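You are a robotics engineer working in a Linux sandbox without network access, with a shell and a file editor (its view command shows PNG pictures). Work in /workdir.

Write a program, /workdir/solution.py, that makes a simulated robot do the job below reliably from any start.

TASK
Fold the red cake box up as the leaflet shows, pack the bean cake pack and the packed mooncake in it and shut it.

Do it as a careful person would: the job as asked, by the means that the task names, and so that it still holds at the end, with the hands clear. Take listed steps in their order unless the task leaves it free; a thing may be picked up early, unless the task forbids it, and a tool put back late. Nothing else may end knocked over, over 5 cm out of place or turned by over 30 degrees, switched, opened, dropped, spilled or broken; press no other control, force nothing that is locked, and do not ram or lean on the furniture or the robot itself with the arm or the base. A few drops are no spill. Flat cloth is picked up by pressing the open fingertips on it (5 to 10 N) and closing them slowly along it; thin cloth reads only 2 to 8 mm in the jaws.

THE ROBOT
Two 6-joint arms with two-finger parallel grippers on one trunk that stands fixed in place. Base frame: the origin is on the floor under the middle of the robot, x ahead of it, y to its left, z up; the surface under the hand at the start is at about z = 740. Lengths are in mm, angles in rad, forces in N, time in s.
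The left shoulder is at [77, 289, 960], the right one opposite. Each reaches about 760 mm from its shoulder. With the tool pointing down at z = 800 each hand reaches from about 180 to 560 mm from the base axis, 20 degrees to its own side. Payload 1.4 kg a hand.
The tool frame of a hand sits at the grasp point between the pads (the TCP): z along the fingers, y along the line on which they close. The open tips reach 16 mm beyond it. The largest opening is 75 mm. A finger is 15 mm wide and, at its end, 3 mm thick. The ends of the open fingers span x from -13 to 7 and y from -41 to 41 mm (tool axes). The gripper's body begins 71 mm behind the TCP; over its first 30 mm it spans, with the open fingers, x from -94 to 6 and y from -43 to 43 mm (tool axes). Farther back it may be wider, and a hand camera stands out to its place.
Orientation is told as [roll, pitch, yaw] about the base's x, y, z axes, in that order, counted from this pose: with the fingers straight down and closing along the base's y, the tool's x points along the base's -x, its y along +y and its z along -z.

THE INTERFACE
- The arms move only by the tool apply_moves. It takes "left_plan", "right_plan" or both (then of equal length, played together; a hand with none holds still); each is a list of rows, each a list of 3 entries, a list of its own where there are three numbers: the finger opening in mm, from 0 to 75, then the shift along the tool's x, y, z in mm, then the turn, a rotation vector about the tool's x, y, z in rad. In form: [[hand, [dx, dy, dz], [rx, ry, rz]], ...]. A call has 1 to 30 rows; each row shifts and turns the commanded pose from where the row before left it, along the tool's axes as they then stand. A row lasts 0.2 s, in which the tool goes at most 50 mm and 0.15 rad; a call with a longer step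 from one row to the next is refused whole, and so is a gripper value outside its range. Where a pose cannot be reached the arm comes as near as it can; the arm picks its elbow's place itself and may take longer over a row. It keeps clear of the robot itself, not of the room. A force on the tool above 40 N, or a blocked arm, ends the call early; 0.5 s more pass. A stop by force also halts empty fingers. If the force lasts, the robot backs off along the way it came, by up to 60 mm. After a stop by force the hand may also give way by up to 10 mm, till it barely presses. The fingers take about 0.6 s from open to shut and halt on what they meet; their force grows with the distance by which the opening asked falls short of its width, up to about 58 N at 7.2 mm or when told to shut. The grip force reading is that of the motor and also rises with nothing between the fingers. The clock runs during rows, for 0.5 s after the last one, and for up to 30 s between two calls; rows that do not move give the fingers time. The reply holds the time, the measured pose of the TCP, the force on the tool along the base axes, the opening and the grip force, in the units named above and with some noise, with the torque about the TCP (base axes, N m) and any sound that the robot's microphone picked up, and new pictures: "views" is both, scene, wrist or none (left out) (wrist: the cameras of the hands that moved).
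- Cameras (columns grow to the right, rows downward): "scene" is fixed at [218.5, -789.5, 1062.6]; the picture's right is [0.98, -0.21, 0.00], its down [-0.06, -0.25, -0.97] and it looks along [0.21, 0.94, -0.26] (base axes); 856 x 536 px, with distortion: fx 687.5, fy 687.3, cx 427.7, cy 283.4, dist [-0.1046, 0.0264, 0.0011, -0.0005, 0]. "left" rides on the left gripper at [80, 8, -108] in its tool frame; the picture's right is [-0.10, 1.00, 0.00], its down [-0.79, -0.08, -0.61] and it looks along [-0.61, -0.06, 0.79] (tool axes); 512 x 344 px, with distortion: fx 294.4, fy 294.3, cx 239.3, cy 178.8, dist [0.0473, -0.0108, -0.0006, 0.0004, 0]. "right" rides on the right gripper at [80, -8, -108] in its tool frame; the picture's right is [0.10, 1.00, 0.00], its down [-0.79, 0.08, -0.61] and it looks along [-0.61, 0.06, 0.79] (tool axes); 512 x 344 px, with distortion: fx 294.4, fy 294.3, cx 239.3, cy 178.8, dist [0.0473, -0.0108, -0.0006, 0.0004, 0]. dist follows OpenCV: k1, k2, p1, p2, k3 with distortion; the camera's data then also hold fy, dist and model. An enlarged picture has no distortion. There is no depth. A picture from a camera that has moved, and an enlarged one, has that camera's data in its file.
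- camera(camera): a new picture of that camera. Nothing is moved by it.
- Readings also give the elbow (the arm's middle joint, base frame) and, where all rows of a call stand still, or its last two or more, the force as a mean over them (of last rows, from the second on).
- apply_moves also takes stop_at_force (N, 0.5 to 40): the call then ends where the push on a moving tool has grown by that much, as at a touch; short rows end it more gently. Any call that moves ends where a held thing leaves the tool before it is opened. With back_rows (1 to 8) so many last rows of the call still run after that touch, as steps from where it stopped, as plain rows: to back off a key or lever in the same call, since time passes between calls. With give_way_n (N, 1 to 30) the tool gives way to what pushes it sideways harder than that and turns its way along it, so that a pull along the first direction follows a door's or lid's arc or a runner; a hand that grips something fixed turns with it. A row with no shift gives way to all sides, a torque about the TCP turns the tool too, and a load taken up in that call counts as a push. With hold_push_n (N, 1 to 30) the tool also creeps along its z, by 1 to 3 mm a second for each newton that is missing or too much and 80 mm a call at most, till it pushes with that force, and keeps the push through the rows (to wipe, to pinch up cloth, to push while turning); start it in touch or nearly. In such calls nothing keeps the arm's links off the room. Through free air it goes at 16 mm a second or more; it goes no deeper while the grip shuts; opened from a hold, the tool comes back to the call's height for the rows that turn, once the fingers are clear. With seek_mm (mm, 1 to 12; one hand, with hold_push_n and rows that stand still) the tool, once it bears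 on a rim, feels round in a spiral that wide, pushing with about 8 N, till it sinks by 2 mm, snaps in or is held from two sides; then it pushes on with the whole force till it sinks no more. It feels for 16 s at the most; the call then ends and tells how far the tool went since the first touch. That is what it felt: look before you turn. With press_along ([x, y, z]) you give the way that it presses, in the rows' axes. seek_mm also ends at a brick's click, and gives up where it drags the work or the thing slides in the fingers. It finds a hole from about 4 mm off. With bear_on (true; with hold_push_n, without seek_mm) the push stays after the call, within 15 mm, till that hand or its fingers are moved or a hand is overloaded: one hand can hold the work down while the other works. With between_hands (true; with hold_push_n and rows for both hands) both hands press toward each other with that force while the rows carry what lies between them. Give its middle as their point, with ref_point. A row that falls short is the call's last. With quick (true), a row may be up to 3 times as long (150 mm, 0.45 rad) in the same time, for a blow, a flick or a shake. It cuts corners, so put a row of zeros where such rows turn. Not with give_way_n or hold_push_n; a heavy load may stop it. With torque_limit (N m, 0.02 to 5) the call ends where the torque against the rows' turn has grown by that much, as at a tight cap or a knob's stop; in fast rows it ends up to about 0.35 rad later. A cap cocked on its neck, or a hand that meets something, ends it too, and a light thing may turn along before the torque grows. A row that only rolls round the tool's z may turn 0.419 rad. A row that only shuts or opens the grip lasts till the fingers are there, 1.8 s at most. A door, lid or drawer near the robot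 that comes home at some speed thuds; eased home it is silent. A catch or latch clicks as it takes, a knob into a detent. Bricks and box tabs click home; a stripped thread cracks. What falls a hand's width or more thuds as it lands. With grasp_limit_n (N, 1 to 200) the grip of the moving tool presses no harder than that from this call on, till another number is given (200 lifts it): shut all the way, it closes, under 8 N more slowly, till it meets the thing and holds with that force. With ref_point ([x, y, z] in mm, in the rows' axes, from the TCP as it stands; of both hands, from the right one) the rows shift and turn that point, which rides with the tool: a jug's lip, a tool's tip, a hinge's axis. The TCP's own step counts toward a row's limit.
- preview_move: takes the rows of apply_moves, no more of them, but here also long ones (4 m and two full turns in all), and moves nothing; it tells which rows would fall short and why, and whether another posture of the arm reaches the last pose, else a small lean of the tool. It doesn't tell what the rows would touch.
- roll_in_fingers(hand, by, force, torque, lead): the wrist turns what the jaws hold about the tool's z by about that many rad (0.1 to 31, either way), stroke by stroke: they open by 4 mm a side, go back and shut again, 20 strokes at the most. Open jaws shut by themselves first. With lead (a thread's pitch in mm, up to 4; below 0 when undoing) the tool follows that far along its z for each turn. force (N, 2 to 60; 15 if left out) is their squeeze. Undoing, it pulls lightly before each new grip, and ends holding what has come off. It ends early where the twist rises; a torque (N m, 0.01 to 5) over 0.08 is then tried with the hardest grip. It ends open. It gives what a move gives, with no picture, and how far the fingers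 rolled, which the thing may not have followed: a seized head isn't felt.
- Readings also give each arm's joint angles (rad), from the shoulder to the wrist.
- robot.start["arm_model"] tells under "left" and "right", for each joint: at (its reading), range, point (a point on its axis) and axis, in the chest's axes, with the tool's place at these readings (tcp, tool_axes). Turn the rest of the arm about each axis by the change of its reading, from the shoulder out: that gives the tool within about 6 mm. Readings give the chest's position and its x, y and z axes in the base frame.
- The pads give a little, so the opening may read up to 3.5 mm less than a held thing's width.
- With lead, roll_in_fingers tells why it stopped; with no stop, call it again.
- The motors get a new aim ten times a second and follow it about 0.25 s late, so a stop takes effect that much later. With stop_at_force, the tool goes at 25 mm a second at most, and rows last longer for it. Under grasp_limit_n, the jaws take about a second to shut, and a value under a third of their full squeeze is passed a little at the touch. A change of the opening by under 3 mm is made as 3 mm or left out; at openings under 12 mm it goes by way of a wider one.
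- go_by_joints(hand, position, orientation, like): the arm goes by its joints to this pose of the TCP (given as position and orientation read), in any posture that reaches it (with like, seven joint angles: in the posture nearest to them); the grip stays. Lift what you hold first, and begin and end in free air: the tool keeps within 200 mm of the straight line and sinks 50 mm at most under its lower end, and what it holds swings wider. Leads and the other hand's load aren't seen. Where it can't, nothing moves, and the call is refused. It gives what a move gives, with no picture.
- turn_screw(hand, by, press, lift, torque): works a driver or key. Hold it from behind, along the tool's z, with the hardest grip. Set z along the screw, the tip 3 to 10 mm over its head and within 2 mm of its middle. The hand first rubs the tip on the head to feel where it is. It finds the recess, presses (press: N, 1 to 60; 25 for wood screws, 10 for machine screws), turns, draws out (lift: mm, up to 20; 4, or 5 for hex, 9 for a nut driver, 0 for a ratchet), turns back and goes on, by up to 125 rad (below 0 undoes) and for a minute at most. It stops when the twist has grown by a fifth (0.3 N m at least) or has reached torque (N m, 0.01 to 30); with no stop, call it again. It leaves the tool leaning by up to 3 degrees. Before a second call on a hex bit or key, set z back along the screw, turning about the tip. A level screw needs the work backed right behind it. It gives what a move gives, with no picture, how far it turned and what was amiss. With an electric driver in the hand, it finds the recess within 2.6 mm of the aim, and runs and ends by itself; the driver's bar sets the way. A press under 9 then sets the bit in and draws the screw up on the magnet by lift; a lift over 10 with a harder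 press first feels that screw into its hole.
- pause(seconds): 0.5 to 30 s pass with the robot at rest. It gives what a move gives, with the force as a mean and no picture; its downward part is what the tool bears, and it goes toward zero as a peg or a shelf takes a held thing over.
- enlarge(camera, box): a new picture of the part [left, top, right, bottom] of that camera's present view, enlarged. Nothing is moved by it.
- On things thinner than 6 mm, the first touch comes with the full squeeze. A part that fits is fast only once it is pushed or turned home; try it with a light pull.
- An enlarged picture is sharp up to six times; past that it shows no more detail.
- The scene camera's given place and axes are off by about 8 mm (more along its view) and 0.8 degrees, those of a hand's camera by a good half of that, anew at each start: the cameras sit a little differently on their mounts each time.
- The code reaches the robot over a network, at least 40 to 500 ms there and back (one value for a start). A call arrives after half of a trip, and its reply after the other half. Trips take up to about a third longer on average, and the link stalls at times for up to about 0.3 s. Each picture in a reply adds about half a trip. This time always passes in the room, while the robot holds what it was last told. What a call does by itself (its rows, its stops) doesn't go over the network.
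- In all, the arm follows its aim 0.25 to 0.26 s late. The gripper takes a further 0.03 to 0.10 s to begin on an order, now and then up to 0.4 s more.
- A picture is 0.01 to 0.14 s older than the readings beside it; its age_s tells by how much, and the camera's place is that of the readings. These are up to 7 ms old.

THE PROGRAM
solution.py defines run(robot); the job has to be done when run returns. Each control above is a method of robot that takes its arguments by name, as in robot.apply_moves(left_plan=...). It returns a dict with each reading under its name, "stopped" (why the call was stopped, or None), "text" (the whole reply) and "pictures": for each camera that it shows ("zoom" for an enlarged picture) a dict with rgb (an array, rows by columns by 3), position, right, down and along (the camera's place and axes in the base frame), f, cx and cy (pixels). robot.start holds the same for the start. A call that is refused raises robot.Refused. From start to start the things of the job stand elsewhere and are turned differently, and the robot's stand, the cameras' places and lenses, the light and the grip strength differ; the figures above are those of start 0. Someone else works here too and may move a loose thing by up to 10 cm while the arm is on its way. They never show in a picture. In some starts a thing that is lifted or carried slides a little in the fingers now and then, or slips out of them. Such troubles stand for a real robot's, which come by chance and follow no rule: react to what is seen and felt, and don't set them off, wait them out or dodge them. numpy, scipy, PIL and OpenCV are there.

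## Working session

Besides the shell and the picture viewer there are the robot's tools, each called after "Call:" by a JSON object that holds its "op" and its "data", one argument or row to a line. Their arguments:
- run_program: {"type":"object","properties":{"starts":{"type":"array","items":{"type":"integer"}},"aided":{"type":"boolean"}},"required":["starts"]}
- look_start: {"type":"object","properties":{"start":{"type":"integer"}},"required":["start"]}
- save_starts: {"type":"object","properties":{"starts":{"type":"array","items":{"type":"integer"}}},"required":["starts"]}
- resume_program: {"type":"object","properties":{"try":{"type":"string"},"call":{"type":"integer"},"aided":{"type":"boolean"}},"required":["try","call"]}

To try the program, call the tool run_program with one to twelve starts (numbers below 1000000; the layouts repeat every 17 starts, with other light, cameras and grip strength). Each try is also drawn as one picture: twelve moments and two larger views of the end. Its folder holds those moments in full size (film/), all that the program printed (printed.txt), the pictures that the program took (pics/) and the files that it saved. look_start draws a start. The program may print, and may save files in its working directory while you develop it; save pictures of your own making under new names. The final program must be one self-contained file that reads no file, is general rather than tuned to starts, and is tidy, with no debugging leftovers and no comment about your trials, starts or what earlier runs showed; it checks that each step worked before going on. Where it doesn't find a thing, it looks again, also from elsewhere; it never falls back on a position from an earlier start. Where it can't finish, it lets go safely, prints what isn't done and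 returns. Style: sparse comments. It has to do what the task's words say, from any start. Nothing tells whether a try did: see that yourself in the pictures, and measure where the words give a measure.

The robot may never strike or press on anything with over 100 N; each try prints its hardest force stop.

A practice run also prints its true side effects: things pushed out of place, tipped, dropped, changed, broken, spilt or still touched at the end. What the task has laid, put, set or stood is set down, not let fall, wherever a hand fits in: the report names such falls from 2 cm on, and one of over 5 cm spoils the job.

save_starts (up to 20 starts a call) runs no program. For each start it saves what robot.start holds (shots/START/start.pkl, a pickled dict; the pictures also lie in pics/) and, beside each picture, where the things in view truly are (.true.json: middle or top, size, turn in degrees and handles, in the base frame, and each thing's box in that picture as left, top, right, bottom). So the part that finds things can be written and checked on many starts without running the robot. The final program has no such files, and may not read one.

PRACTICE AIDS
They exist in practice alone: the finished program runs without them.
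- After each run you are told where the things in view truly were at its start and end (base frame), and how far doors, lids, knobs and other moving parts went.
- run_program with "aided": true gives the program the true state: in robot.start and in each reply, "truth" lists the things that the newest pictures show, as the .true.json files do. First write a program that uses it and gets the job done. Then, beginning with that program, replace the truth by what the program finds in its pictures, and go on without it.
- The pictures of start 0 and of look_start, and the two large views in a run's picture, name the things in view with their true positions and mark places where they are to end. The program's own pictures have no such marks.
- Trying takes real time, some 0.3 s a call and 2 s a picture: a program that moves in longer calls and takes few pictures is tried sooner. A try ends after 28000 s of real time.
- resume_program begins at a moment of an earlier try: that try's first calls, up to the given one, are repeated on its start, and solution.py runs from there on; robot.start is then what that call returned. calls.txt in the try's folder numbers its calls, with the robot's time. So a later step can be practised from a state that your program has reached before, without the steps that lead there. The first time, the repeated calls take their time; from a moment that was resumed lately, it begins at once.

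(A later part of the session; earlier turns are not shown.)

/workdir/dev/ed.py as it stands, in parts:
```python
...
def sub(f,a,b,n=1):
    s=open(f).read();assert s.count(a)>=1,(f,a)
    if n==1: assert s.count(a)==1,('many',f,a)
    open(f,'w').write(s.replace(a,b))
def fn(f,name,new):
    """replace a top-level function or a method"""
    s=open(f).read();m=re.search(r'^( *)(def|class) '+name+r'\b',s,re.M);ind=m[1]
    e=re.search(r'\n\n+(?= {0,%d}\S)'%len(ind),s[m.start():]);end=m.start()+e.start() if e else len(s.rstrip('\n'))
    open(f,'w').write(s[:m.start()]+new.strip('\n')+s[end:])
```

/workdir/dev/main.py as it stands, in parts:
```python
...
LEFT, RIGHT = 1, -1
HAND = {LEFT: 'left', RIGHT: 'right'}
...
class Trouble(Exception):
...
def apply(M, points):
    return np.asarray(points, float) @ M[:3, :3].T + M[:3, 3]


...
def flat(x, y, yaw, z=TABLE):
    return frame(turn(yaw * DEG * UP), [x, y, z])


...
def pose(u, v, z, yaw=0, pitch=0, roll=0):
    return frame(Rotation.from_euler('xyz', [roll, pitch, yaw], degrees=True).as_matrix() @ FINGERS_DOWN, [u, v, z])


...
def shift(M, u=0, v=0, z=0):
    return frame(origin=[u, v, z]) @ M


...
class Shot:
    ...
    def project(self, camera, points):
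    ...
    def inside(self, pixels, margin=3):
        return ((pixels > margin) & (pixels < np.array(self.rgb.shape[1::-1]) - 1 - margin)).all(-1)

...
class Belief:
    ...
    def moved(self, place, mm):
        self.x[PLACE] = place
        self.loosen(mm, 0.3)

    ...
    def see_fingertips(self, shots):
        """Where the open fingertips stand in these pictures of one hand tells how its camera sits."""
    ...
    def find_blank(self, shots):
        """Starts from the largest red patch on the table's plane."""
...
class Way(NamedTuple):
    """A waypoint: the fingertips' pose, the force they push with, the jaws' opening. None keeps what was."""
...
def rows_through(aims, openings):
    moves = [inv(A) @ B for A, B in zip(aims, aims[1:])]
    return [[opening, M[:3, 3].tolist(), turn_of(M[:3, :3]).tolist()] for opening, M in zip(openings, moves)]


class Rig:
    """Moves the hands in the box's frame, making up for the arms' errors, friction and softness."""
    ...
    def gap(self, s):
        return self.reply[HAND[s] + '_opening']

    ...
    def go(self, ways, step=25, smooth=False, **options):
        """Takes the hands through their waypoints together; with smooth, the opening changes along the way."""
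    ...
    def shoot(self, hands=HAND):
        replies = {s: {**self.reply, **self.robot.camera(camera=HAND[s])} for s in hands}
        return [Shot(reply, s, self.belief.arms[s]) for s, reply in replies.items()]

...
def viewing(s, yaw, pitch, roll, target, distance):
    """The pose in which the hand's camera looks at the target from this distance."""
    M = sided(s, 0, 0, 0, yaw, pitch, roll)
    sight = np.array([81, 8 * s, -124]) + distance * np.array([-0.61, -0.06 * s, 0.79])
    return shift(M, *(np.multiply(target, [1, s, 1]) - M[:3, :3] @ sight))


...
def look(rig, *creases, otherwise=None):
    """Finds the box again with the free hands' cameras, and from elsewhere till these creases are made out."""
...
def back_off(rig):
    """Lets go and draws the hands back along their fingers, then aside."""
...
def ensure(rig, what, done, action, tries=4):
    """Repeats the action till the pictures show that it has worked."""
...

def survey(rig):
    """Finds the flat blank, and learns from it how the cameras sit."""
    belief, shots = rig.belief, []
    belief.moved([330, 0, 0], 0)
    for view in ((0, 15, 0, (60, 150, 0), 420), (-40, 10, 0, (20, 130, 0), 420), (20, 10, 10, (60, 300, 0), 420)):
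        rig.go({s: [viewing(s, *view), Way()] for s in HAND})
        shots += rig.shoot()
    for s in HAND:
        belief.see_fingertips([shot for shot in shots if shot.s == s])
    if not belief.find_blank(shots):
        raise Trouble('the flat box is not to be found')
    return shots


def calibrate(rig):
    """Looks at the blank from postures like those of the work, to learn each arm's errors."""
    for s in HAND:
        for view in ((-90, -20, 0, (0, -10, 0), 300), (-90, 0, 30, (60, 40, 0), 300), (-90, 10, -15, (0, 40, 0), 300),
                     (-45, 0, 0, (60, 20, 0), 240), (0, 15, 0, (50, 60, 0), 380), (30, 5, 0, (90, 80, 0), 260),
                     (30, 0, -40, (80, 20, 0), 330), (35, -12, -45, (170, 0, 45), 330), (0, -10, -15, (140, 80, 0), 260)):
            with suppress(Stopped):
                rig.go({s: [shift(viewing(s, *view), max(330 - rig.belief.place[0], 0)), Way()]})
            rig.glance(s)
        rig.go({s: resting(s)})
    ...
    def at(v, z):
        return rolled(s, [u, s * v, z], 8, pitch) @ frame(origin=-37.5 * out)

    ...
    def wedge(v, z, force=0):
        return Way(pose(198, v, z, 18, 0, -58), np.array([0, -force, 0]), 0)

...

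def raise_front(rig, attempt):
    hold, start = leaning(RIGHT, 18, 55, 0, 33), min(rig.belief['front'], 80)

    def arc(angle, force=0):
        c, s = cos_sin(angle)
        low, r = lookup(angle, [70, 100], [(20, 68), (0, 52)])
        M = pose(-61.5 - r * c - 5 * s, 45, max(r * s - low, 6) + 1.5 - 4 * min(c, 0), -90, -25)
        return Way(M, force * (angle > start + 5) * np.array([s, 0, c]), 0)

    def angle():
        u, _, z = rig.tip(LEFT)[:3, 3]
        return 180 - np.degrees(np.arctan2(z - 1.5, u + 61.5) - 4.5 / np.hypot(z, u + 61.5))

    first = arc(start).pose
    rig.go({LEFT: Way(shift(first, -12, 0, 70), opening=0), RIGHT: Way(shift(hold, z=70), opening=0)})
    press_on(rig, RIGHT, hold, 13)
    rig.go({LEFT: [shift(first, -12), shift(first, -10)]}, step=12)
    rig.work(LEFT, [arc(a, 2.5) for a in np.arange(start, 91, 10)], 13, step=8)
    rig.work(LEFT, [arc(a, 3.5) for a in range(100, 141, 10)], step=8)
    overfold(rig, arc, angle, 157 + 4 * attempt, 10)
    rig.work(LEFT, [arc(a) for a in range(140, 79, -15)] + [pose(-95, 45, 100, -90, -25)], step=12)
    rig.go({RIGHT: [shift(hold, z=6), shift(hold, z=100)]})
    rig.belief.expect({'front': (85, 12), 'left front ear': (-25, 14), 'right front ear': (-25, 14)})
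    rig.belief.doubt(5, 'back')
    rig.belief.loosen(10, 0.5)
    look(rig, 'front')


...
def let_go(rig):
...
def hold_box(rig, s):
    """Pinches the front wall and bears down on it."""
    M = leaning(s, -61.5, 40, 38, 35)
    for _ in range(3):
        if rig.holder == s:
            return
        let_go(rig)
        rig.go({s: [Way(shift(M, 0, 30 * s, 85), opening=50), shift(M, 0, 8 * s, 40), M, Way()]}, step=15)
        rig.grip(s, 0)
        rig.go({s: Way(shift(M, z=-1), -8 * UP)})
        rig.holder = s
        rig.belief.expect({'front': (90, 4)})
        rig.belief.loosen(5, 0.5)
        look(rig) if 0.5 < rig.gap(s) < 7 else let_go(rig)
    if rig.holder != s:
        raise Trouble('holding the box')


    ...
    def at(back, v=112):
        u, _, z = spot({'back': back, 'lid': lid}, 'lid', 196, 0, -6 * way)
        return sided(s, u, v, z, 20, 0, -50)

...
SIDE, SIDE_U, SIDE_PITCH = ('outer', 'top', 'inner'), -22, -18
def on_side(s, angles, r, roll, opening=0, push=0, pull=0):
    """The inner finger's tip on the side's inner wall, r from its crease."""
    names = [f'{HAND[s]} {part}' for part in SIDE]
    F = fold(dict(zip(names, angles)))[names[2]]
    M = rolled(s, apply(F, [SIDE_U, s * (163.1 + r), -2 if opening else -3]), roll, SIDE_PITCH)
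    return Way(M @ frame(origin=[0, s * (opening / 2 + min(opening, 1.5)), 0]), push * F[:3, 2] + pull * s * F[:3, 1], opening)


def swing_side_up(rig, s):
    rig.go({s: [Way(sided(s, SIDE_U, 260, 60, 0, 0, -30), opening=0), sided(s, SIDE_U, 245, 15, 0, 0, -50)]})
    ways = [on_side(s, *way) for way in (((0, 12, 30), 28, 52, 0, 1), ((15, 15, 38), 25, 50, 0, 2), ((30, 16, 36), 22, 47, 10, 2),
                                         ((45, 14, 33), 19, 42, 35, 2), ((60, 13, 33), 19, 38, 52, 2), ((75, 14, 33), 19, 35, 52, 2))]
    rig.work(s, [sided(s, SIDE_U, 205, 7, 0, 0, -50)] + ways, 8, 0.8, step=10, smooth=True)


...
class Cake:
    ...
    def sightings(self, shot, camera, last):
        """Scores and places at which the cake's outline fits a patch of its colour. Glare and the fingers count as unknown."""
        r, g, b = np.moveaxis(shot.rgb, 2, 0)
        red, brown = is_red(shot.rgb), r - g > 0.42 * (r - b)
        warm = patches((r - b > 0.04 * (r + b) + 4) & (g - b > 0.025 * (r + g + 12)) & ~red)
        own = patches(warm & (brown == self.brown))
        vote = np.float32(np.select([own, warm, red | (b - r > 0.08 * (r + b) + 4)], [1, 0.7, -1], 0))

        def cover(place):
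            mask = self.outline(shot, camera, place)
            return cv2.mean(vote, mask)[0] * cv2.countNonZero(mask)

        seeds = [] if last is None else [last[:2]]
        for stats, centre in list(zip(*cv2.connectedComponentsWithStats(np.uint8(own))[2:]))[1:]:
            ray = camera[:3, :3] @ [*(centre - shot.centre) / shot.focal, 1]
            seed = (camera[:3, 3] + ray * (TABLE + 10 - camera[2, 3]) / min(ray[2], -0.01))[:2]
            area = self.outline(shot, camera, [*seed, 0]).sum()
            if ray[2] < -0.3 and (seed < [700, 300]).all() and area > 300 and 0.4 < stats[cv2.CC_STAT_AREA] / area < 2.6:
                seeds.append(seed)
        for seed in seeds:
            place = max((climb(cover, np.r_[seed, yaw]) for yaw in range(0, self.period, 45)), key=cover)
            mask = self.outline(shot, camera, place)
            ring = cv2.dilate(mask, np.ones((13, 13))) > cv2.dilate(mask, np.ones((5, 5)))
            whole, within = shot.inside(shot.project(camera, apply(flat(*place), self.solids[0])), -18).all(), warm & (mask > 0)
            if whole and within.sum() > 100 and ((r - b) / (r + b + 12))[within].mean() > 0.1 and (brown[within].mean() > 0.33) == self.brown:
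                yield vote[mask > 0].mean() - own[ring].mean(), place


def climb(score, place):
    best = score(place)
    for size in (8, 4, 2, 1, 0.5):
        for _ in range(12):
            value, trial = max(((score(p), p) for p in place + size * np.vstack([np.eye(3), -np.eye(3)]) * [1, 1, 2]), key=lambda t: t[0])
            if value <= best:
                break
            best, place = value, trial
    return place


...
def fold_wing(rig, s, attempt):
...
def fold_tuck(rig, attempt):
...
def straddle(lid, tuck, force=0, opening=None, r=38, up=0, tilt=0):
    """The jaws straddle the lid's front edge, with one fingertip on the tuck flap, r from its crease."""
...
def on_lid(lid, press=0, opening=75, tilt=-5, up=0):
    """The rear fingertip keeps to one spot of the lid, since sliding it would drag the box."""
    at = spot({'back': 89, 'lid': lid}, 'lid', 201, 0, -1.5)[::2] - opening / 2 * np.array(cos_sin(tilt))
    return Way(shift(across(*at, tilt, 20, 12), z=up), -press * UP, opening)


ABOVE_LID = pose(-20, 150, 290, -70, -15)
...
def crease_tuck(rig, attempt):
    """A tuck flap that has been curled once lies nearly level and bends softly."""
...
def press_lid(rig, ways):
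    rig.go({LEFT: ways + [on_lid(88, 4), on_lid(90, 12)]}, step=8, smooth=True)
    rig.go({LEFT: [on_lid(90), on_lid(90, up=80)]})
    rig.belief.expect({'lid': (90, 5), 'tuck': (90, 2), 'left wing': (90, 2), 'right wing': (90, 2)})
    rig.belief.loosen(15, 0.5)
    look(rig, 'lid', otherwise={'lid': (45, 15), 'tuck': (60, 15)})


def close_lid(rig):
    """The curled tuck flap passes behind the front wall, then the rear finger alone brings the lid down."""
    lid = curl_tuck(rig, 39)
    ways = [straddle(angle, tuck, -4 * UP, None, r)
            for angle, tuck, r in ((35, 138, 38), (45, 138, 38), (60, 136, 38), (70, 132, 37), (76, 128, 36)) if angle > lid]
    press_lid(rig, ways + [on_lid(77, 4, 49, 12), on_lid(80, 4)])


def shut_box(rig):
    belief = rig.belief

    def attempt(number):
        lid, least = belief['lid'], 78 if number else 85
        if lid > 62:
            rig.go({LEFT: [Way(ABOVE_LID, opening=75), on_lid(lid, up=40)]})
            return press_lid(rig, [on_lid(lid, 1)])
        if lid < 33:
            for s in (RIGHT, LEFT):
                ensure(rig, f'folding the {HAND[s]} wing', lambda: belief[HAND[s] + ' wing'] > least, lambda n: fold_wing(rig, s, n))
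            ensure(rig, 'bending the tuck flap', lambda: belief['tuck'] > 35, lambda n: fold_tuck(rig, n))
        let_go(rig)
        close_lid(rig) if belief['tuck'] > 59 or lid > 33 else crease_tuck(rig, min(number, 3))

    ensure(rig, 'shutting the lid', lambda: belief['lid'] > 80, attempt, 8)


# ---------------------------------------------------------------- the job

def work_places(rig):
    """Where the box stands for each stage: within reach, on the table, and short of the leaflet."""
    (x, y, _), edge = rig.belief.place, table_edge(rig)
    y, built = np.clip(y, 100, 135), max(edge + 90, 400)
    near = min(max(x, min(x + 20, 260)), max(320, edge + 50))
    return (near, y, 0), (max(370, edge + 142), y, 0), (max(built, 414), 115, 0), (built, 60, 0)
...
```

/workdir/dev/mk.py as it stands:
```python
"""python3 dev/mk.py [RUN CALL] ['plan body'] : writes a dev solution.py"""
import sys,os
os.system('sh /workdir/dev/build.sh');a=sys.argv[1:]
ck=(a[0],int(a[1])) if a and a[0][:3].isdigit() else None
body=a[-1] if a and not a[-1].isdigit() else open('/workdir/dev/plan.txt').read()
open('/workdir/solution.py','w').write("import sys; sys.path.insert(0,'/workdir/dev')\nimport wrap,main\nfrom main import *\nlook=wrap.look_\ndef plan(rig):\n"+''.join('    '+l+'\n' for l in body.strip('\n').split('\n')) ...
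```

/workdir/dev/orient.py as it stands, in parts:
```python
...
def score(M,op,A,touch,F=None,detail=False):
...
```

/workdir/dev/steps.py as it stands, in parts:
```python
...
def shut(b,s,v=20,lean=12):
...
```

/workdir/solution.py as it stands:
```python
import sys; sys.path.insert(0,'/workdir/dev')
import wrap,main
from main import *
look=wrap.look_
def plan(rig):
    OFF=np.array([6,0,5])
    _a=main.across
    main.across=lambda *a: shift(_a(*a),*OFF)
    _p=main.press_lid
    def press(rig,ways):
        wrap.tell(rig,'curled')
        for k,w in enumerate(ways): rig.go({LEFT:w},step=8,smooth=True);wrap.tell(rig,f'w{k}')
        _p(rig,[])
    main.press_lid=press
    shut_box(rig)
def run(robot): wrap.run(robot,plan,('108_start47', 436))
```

```bash
cd /workdir; for n in 55 47; do echo "== $n"; grep -E "raise_front" runs/108_start$n/moves.txt | grep -v look | cut -c1-200 | sed 's/raise_front//'; done;  for n in 47 51 52 59 61; do grep -E "bend_back>look|bend_front>look|raise_front>look" runs/108_start$n/log.txt | sed -E 's/ (lfe|rfe|lbe|rbe|lwin|rwin|lid|tuck):[-0-9~?()]+//g'; done
```

```text
== 55
189  l[-137.   45.   78.] w[-137.   46.   78.] F[ 0.7 -1.3 -1.1] o0.0 r[ 19. -52.  74.] w[ 19. -54.  71.] F[ 1.7  1.6 -1.1] o0.0
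190 >press_on r[ 17. -53.   7.] w[ 18. -55.   5.] F[-2.2 -0.5 -8.9] o0.0
191 >press_on r[ 14. -55.   5.] w[ 18. -55.   7.] F[ -2.6  -2.  -11.1] o0.0
192  l[-139.   45.    7.] w[-137.   45.    8.] F[ 2.  -0.2 -0.9] o0.0
193  l[-80.  51.  48.] w[-74.  45.  51.] F[ 4.7 -1.4 -0.9] o0.0 r[ 13. -55.   4.] w[ 18. -55.   7.] F[ -1.4  -0.3 -11.3] o0.0
194  l[-35.  48.  33.] w[-25.  45.  38.] F[ 3.9 -0.9 -2.5] o0.0 r[ 13. -58.   5.] w[ 18. -55.   7.] F[-1.9 -2.6 -7. ] o0.0
195 >overfold l[-27.  50.  31.] w[-24.  45.  37.] F[ 4.9 -0.9 -1.6] o0.0 r[ 15. -61.   5.] w[ 18. -55.   7.] F[  0.2   0.7 -11.3] o0.0
196 >overfold l[-17.  54.  22.] w[-18.  45.  30.] F[ 6.3 -1.  -3.2] o0.0 r[ 17. -64.   5.] w[ 18. -55.   7.] F[-1.1  1.4 -7.8] o0.0
197  l[-96.  44. 100.] w[-95.  45. 100.] F[-0.7 -0.4  2.2] o0.0 r[ 15. -62.   5.] w[ 18. -55.   7.] F[ -1.4  -1.6 -12.2] o0.0
198  r[ 16. -60.  99.] w[ 16. -56. 100.] F[2.7 1.6 1.4] o0.0
207  l[-113.   43.  107.] w[-115.   46.  108.] F[-1.   0.  -0.9] o0.0 r[ 20. -55.  74.] w[ 19. -54.  71.] F[ 1.1  1.7 -0.8] o0.0
208 >press_on r[ 14. -56.   5.] w[ 18. -55.   5.] F[-1.2 -0.8 -6.1] o0.0
209 >press_on r[ 12. -58.   4.] w[ 18. -55.   5.] F[  0.9   0.  -13.6] o0.0
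210  l[-116.   43.   36.] w[-114.   45.   38.] F[-0.9  0.1 -0.2] o0.0
211  l[-66.  44.  51.] w[-71.  45.  52.] F[ 3.1 -0.9  1.4] o0.0 r[ 11. -56.   4.] w[ 18. -55.   5.] F[ -0.8   1.2 -13. ] o0.0
212  l[-25.  44.  39.] w[-25.  45.  38.] F[ 5.7  0.3 -4. ] o0.0 r[ 14. -56.   5.] w[ 18. -55.   5.] F[ -3.9  -2.4 -14.1] o0.0
213 >overfold l[-24.  45.  36.] w[-21.  45.  34.] F[ 6.9  1.1 -7.1] o0.0 r[ 14. -57.   5.] w[ 18. -55.   5.] F[  0.8   0.6 -12.3] o0.0
214 >overfold l[-21.  45.  34.] w[-20.  45.  32.] F[ 6.   0.3 -9.8] o0.0 r[ 14. -57.   5.] w[ 18. -55.   5.] F[  0.7   1.  -12.2] o0.0
215 >overfold l[-20.  45.  32.] w[-18.  45.  29.] F[  8.1   0.2 -11. ] o0.0 r[ 14. -57.   5.] w[ 18. -55.   5.] F[  0.9   0.1 -11. ] o0.0
216 >overfold l[-18.  45.  30.] w[-16.  45.  27.] F[  9.4   1.3 -15.5] o0.0 r[ 14. -57.   5.] w[ 18. -55.   5.] F[  0.8  -0.2 -10.6] o0.0
217 >overfold l[-15.  45.  27.] w[-15.  45.  25.] F[  7.2   1.  -14.3] o0.0 r[ 14. -57.   5.] w[ 18. -55.   5.] F[  0.8  -0.2 -11.3] o0.0
218 >overfold l[-13.  45.  21.] w[-13.  45.  21.] F[  6.1   1.1 -15.8] o0.0 r[ 14. -57.   4.] w[ 18. -55.   5.] F[ 0.4  0.8 -9.2] o0.0
219  l[-94.  45.  99.] w[-95.  45. 100.] F[-0.3 -1.3  1.7] o0.0 r[ 13. -57.   5.] w[ 18. -55.   5.] F[ -0.1  -2.  -13.7] o0.0
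220  r[ 17. -57. 100.] w[ 16. -56. 100.] F[-0.   0.3  1.1] o0.0
== 47
151  l[-138.   47.   81.] w[-138.   47.   80.] F[ 1.4 -0.3 -2.1] o0.0 r[ 15. -53.  70.] w[ 17. -54.  70.] F[ 4.5  3.2 -0.1] o0.0
152 >press_on r[ 16. -52.   7.] w[ 18. -55.   5.] F[-0.  -0.4 -6.9] o0.0
153 >press_on r[ 17. -54.   7.] w[ 18. -55.   7.] F[ -0.9   0.3 -14.4] o0.0
154  l[-138.   44.   10.] w[-135.   45.   10.] F[0.3 0.1 0.2] o0.0
155  l[-77.  47.  51.] w[-72.  44.  52.] F[ 5.2 -1.   0. ] o0.0 r[ 14. -52.   7.] w[ 18. -55.   7.] F[ -0.4  -0.5 -15.2] o0.0
156  l[-26.  46.  39.] w[-25.  45.  38.] F[ 3.4  0.7 -4. ] o0.0 r[ 15. -52.   6.] w[ 18. -55.   7.] F[  0.6   0.9 -14. ] o0.0
157 >overfold l[-24.  47.  37.] w[-22.  45.  35.] F[ 4.   0.2 -5.3] o0.0 r[ 17. -52.   7.] w[ 18. -55.   7.] F[  2.4   0.2 -12.2] o0.0
158 >overfold l[-22.  46.  35.] w[-20.  45.  33.] F[ 5.4  1.  -7.9] o0.0 r[ 17. -52.   7.] w[ 18. -55.   7.] F[  1.7   0.7 -10.9] o0.0
159 >overfold l[-21.  46.  33.] w[-19.  45.  31.] F[  8.1   0.2 -10.4] o0.0 r[ 17. -52.   7.] w[ 18. -55.   7.] F[ 0.2 -0.4 -9.9] o0.0
160 >overfold l[-20.  46.  30.] w[-17.  45.  29.] F[  9.5  -0.4 -15.7] o0.0 r[ 17. -52.   7.] w[ 18. -55.   7.] F[  0.7  -0.1 -10.2] o0.0
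161 >overfold l[-18.  47.  29.] w[-16.  45.  26.] F[  9.   -0.5 -16. ] o0.0 r[ 17. -52.   7.] w[ 18. -55.   7.] F[  1.2   0.6 -10.5] o0.0
162 >overfold l[-15.  46.  24.] w[-15.  45.  24.] F[  5.2   1.5 -15.7] o0.0 r[ 17. -52.   7.] w[ 18. -55.   7.] F[  1.6   0.3 -11.2] o0.0
163  l[-97.  46.  99.] w[-96.  45. 100.] F[-0.3 -0.8  1.1] o0.0 r[ 16. -52.   7.] w[ 18. -55.   7.] F[  2.3   1.2 -14.3] o0.0
164  r[ 16. -57.  95.] w[ 18. -55. 100.] F[3.  1.1 1.4] o0.0
129 bend_back>look lr  528/562 [367 126 -11] d[-3  4  1] back:23? 3s
145 bend_front>look lr  424/527 [461 127  -5] d[-3  6  1] front:25 back:7(15) 4s
167 raise_front>look lr  537/695 [450 138  -1] d[-3  7  2] tilt6 front:95(88) back:1(17) 5s
109 bend_back>look lr  529/585 [337 136  -8] d[-7  1  0] back:22? 6s
124 bend_front>look lr  359/415 [379 138  -6] d[-6  0  0] front:26 back:14 22s
140 raise_front>look lr  383/449 [385 142 -10] d[-7  2  0] tilt3 front:89(85) back:12(15) 8s
111 bend_back>look lr  528/573 [336 112 -11] d[ 2 -7 -2] back:21? 3s
126 bend_front>look lr  495/550 [373 103 -12] d[ 1 -8 -2] front:19 back:14? 3s
147 raise_front>look lr  698/769 [378 121  -4] d[-4 -8 -1] tilt16 T17 front:81 back:17 16s
162 raise_front>look lr  652/722 [377 120  -4] d[-5 -9 -1] tilt17 T18 front:89 back:18 11s
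135 bend_back>look lr  348/415 [243 142  -9] d[-11  -3  -0] back:23 8s
156 bend_front>look lr  380/464 [369 122  -5] d[-8 -3 -0] front:22 back:27? 11s
172 raise_front>look lr  429/482 [373 126  -8] d[-9 -1 -0] front:86 back:28? 5s
124 bend_back>look lr  457/505 [336 133 -11] d[-14   3   1] back:21? 4s
139 bend_front>look lr  315/396 [369 124  -9] d[-16   3   1] front:18~2 back:12 7s
160 raise_front>look lr  341/416 [373 137  -3] d[-17   4   1] tilt10 front:99(84) back:4(16) 5s
```

```bash
cd /workdir; cat dev/build.sh; sh dev/build.sh; awk '{l=length($0); if(l>120)a++; if(l>130)b++; if(l>140)c++} END{print a,b,c,NR}' dev/main.py; grep -n '.\{131,\}' dev/src/*.py | cut -c1-260; python3 -m pyflakes dev/main.py 2>&1 | head; cat dev/ed.py
```

```text
cat /workdir/dev/src/*.py > /workdir/dev/main.py
48 13 4 1828
dev/src/c_move.py:136:                plans[HAND[s] + '_plan'] = rows_through([self.aim[s]] + [row[s][0] for row in batch], [row[s][1] for row in batch])
dev/src/d_fold.py:120:    rig.go({RIGHT: [Way(), Way(shift(hold, z=50), opening=0)], LEFT: [pose(130, 200, 130, 10, -5, -30), wedge(160, 40), wedge(150, 15)]})
dev/src/d_fold.py:203:    rig.go({RIGHT: [Way(shift(hold, z=110), opening=0), shift(hold, z=30)], LEFT: [pose(100, 200, 130, 20, 0, -40), arc(start - 12, v=170)]})
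dev/src/d_fold.py:211:    rig.belief.expect({'back': (85, 12), 'left back ear': (-25, 14), 'right back ear': (-25, 14), 'lid': (0, 5), 'left wing': (25, 8)})
dev/src/d_fold.py:341:                                         ((45, 14, 33), 19, 42, 35, 2), ((60, 13, 33), 19, 38, 52, 2), ((75, 14, 33), 19, 35, 52, 2))]
dev/src/d_fold.py:398:                       (3, [((90, 80, 75), 50, -8, 34, 3, -2), ((90, 75, 90), 50, -8, 26, 2, -3), ((90, 72, 105), 50, -7, 15, 1, -3)])):
dev/src/d_fold.py:458:    ensure(rig, f'bending the {side} side', lambda: sum(belief[f'{side} {part}'] for part in SIDE) > 13, lambda n: held(bend_side, s, n))
dev/src/e_items.py:49:            if whole and within.sum() > 100 and ((r - b) / (r + b + 12))[within].mean() > 0.1 and (brown[within].mean() > 0.33) == self.brown:
dev/src/e_items.py:57:            value, trial = max(((score(p), p) for p in place + size * np.vstack([np.eye(3), -np.eye(3)]) * [1, 1, 2]), key=lambda t: t[0])
dev/src/f_shut.py:43:        rig.go({LEFT: [at(-2, angle, 0, force=4) for angle in np.linspace(bent + 5, 80, 4)] + [at(-4, 96 + 4 * attempt, 0, force=4)]})
dev/src/f_shut.py:91:    rig.go({LEFT: [straddle(lid - 5, 110, 0, 62), straddle(lid - 10, 85, 0, 75), straddle(lid - 12, 70, 0, 75, up=25)]}, step=10, smooth=True)
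dev/src/f_shut.py:124:                ensure(rig, f'folding the {HAND[s]} wing', lambda: belief[HAND[s] + ' wing'] > least, lambda n: fold_wing(rig, s, n))
dev/src/g_run.py:26:    steps = {'making room for the work': prepare, 'folding the box': fold_box, 'packing the cakes': pack_cakes, 'shutting the box': shut_box}
python3.13: No module named pyflakes
import re,os
os.chdir('/workdir')
A='dev/src/a_geom.py';B='dev/src/b_see.py';C='dev/src/c_move.py';D='dev/src/d_fold.py';I='dev/src/e_items.py';F='dev/src/f_shut.py';R='dev/src/g_run.py';W='dev/wrap.py'
def sub(f,a,b,n=1):
    s=open(f).read();assert s.count(a)>=1,(f,a)
    if n==1: assert s.count(a)==1,('many',f,a)
    open(f,'w').write(s.replace(a,b))
def fn(f,name,new):
    """replace a top-level function or a method"""
    s=open(f).read();m=re.search(r'^( *)(def|class) '+name+r'\b',s,re.M);ind=m[1]
    e=re.search(r'\n\n+(?= {0,%d}\S)'%len(ind),s[m.start():]);end=m.start()+e.start() if e else len(s.rstrip('\n'))
    open(f,'w').write(s[:m.start()]+new.strip('\n')+s[end:])
```

```bash
cd /workdir; cp -r dev/src dev/src_112; python3 - <<'E'
exec(open('dev/ed.py').read())
sub(C,"""                plans[HAND[s] + '_plan'] = rows_through([self.aim[s]] + [row[s][0] for row in batch], [row[s][1] for row in batch])
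""","""                aims, openings = zip(*(row[s] for row in batch))
                plans[HAND[s] + '_plan'] = rows_through([self.aim[s], *aims], openings)
""")
sub(D,"opening=0)], LEFT: [pose(130, 200, 130, 10, -5, -30), wedge(160","opening=0)],\n            LEFT: [pose(130, 200, 130, 10, -5, -30), wedge(160")
sub(D,"shift(hold, z=30)], LEFT: [pose(100","shift(hold, z=30)],\n            LEFT: [pose(100")
sub(D,"'right back ear': (-25, 14), 'lid': (0, 5)","'right back ear': (-25, 14),\n                       'lid': (0, 5)")
sub(D,"""    ways = [on_side(s, *way) for way in (((0, 12, 30), 28, 52, 0, 1), ((15, 15, 38), 25, 50, 0, 2), ((30, 16, 36), 22, 47, 10, 2),
                                         ((45, 14, 33), 19, 42, 35, 2), ((60, 13, 33), 19, 38, 52, 2), ((75, 14, 33), 19, 35, 52, 2))]
""","""    ways = [on_side(s, *way) for way in (
        ((0, 12, 30), 28, 52, 0, 1), ((15, 15, 38), 25, 50, 0, 2), ((30, 16, 36), 22, 47, 10, 2),
        ((45, 14, 33), 19, 42, 35, 2), ((60, 13, 33), 19, 38, 52, 2), ((75, 14, 33), 19, 35, 52, 2))]
""")
sub(D,"26, 2, -3), ((90, 72, 105)","26, 2, -3),\n                            ((90, 72, 105)")
sub(D,"for part in SIDE) > 13, lambda n:","for part in SIDE) > 13,\n           lambda n:")
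sub(D,"""        look(rig) if 0.5 < rig.gap(s) < 7 else let_go(rig)
""","""        if 0.5 < rig.gap(s) < 7:
            look(rig)
        else:
            let_go(rig)
""")
sub(I,"""            whole, within = shot.inside(shot.project(camera, apply(flat(*place), self.solids[0])), -18).all(), warm & (mask > 0)
            if whole and within.sum() > 100 and ((r - b) / (r + b + 12))[within].mean() > 0.1 and (brown[within].mean() > 0.33) == self.brown:
                yield""","""            corners, within = shot.project(camera, apply(flat(*place), self.solids[0])), warm & (mask > 0)
            if not shot.inside(corners, -18).all() or within.sum() <= 100:
                continue
            if ((r - b) / (r + b + 12))[within].mean() > 0.1 and (brown[within].mean() > 0.33) == self.brown:
                yield""")
sub(I,"""    best = score(place)
""","""    best, steps = score(place), np.vstack([np.eye(3), -np.eye(3)]) * [1, 1, 2]
""")
sub(I,"place + size * np.vstack([np.eye(3), -np.eye(3)]) * [1, 1, 2])","place + size * steps)")
sub(F,"np.linspace(bent + 5, 80, 4)] + [at(-4","np.linspace(bent + 5, 80, 4)]\n                + [at(-4")
sub(F,"straddle(lid - 12, 70, 0, 75, up=25)]}, step=10","straddle(lid - 12, 70, 0, 75, up=25)]},\n           step=10")
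fn(F,'shut_box','''
def shut_box(rig):
    belief = rig.belief

    def bend_flaps(least):
        for s in (RIGHT, LEFT):
            wing = HAND[s] + ' wing'
            ensure(rig, f'folding the {wing}', lambda: belief[wing] > least, lambda n: fold_wing(rig, s, n))
        ensure(rig, 'bending the tuck flap', lambda: belief['tuck'] > 35, lambda n: fold_tuck(rig, n))
        let_go(rig)

    def attempt(number):
        lid = belief['lid']
        if lid < 33:
            bend_flaps(78 if number else 85)
        if lid > 62:
            rig.go({LEFT: [Way(ABOVE_LID, opening=75), on_lid(lid, up=40)]})
            press_lid(rig, [on_lid(lid, 1)])
        elif lid > 33 or belief['tuck'] > 59:
            close_lid(rig)
        else:
            crease_tuck(rig, min(number, 3))

    ensure(rig, 'shutting the lid', lambda: belief['lid'] > 80, attempt, 8)
''')
fn(R,'run','''
STEPS = {'making room for the work': prepare, 'folding the box': fold_box, 'packing the cakes': pack_cakes,
         'shutting the box': shut_box}


def run(robot):
    rig = Rig(robot)
    for k, step in enumerate(STEPS.values()):
        try:
            step(rig)
        except (Trouble, robot.Refused, np.linalg.LinAlgError) as trouble:
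            with suppress(robot.Refused):
                back_off(rig)
            print(f'Gave up ({trouble}). Not done: {", ".join(list(STEPS)[k:])}.')
            return
    print('The box is folded, packed and shut.')
''')
fn(D,'survey','''
def survey(rig):
    """Finds the flat blank, and learns from it how the cameras sit."""
    def pictures(*views):
        shots = []
        for view in views:
            with suppress(Stopped):
                rig.go({s: [viewing(s, *view), Way()] for s in HAND})
            shots += rig.shoot()
        return shots

    belief = rig.belief
    belief.moved([330, 0, 0], 0)
    shots = pictures((0, 15, 0, (60, 150, 0), 420), (-40, 10, 0, (20, 130, 0), 420), (20, 10, 10, (60, 300, 0), 420))
    for s in HAND:
        with suppress(Trouble):
            belief.see_fingertips([shot for shot in shots if shot.s == s])
    if not belief.find_blank(shots):
        shots = pictures((0, 0, 0, (140, 140, 0), 420), (-20, 20, 0, (-30, 200, 0), 380), (30, 5, 20, (100, 380, 0), 420))
        if not belief.find_blank(shots):
            raise Trouble('the flat box is not to be found')
    return shots
''')
open('dev/build.sh','w').write('''python3 - <<'X'
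import glob
open('/workdir/dev/main.py','w').write('\\n\\n\\n'.join(open(f).read().strip('\\n') for f in sorted(glob.glob('/workdir/dev/src/*.py')))+'\\n')
X
''')
E
python3 dev/mk.py 'rig.belief.moved([330,0,0],0)
for view in (0, 0, 0, (140, 140, 0), 420), (-20, 20, 0, (-30, 200, 0), 380), (30, 5, 20, (100, 380, 0), 420): rig.go({s: [viewing(s, *view), Way()] for s in HAND})'; python3 dev/mock2.py 3; python3 dev/mk.py; timeout 400 python3 dev/mock2.py 3 | cut -c1-150; grep -n '.\{131,\}' dev/main.py | wc -l; sed -n 360,372p dev/src/b_see.py >/dev/null; grep -n "ends = " -A8 dev/src/b_see.py
```

```text
== start 3 [412.0, 86.0, 741.0]
FAIL ['plan:7', 'go:71', 'go:781', 'send:802', 'f:19', 'apply_moves:19', 'where:10'] IndexError('list index out of range')
== start 3 [412.0, 86.0, 741.0]
calls 273 t 674.4999999999999 real 11
!! pictures:899 | r lean 8, l lean 8
!! calibrate:923 | r lean 10
!! bend_wing:1001 lift_edge:992 | fing-body 20
!! raise_front:1082 | body-body 21
!! raise_back:1110 | l lean 6
!! fold_ear:1181 | body-cam 30
!! lock_side:1306 | body-j5 17
!! fold_tuck:1724 | l lean 9
!! fold_tuck:1727 | l lean 8
0
138:        ends = (ratio[rows, mid + gap] < 0.15) & ~hand[rows, mid + gap]
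139-        ends &= peak > 0.17 * (level[rows, mid - gap] - level[rows, mid + gap])
140-        stands_out = brown[rows, mid] - np.maximum(brown[rows, mid - gap], brown[rows, mid + gap]) > 0.022
141-        stands_out &= (peak > 0.06) & (rgb[rows, mid, 0] > rgb[rows, mid, 1])
142-        good = np.where(strip, stands_out, red[rows, mid - gap] & ends) & (peak >= before) & (peak > after)
143-        good &= np.abs(steps[mid]) <= np.reshape(reach, (-1, 1))
144-        best = rows, np.where(good, np.abs(steps[mid]), 1e9).argmin(1)[:, None]
145-        offset = steps[best[1] + pad] + 0.25 * (before - after)[best] / ((before - 2 * peak + after)[best] - 1e-9)
146-        centre = len(steps) // 2
```

```bash
cd /workdir && sh dev/build.sh && cp dev/main.py solution.py && wc -l solution.py && python3 -c "import ast;ast.parse(open('solution.py').read())" && grep -n "import\|open(" solution.py | head -30
```

```text
1862 solution.py
6:import copy
7:import re
8:from collections import namedtuple
9:from contextlib import suppress
10:from typing import NamedTuple
12:import cv2
13:import numpy as np
14:from scipy.optimize import lsq_linear
15:from scipy.spatial.transform import Rotation
```

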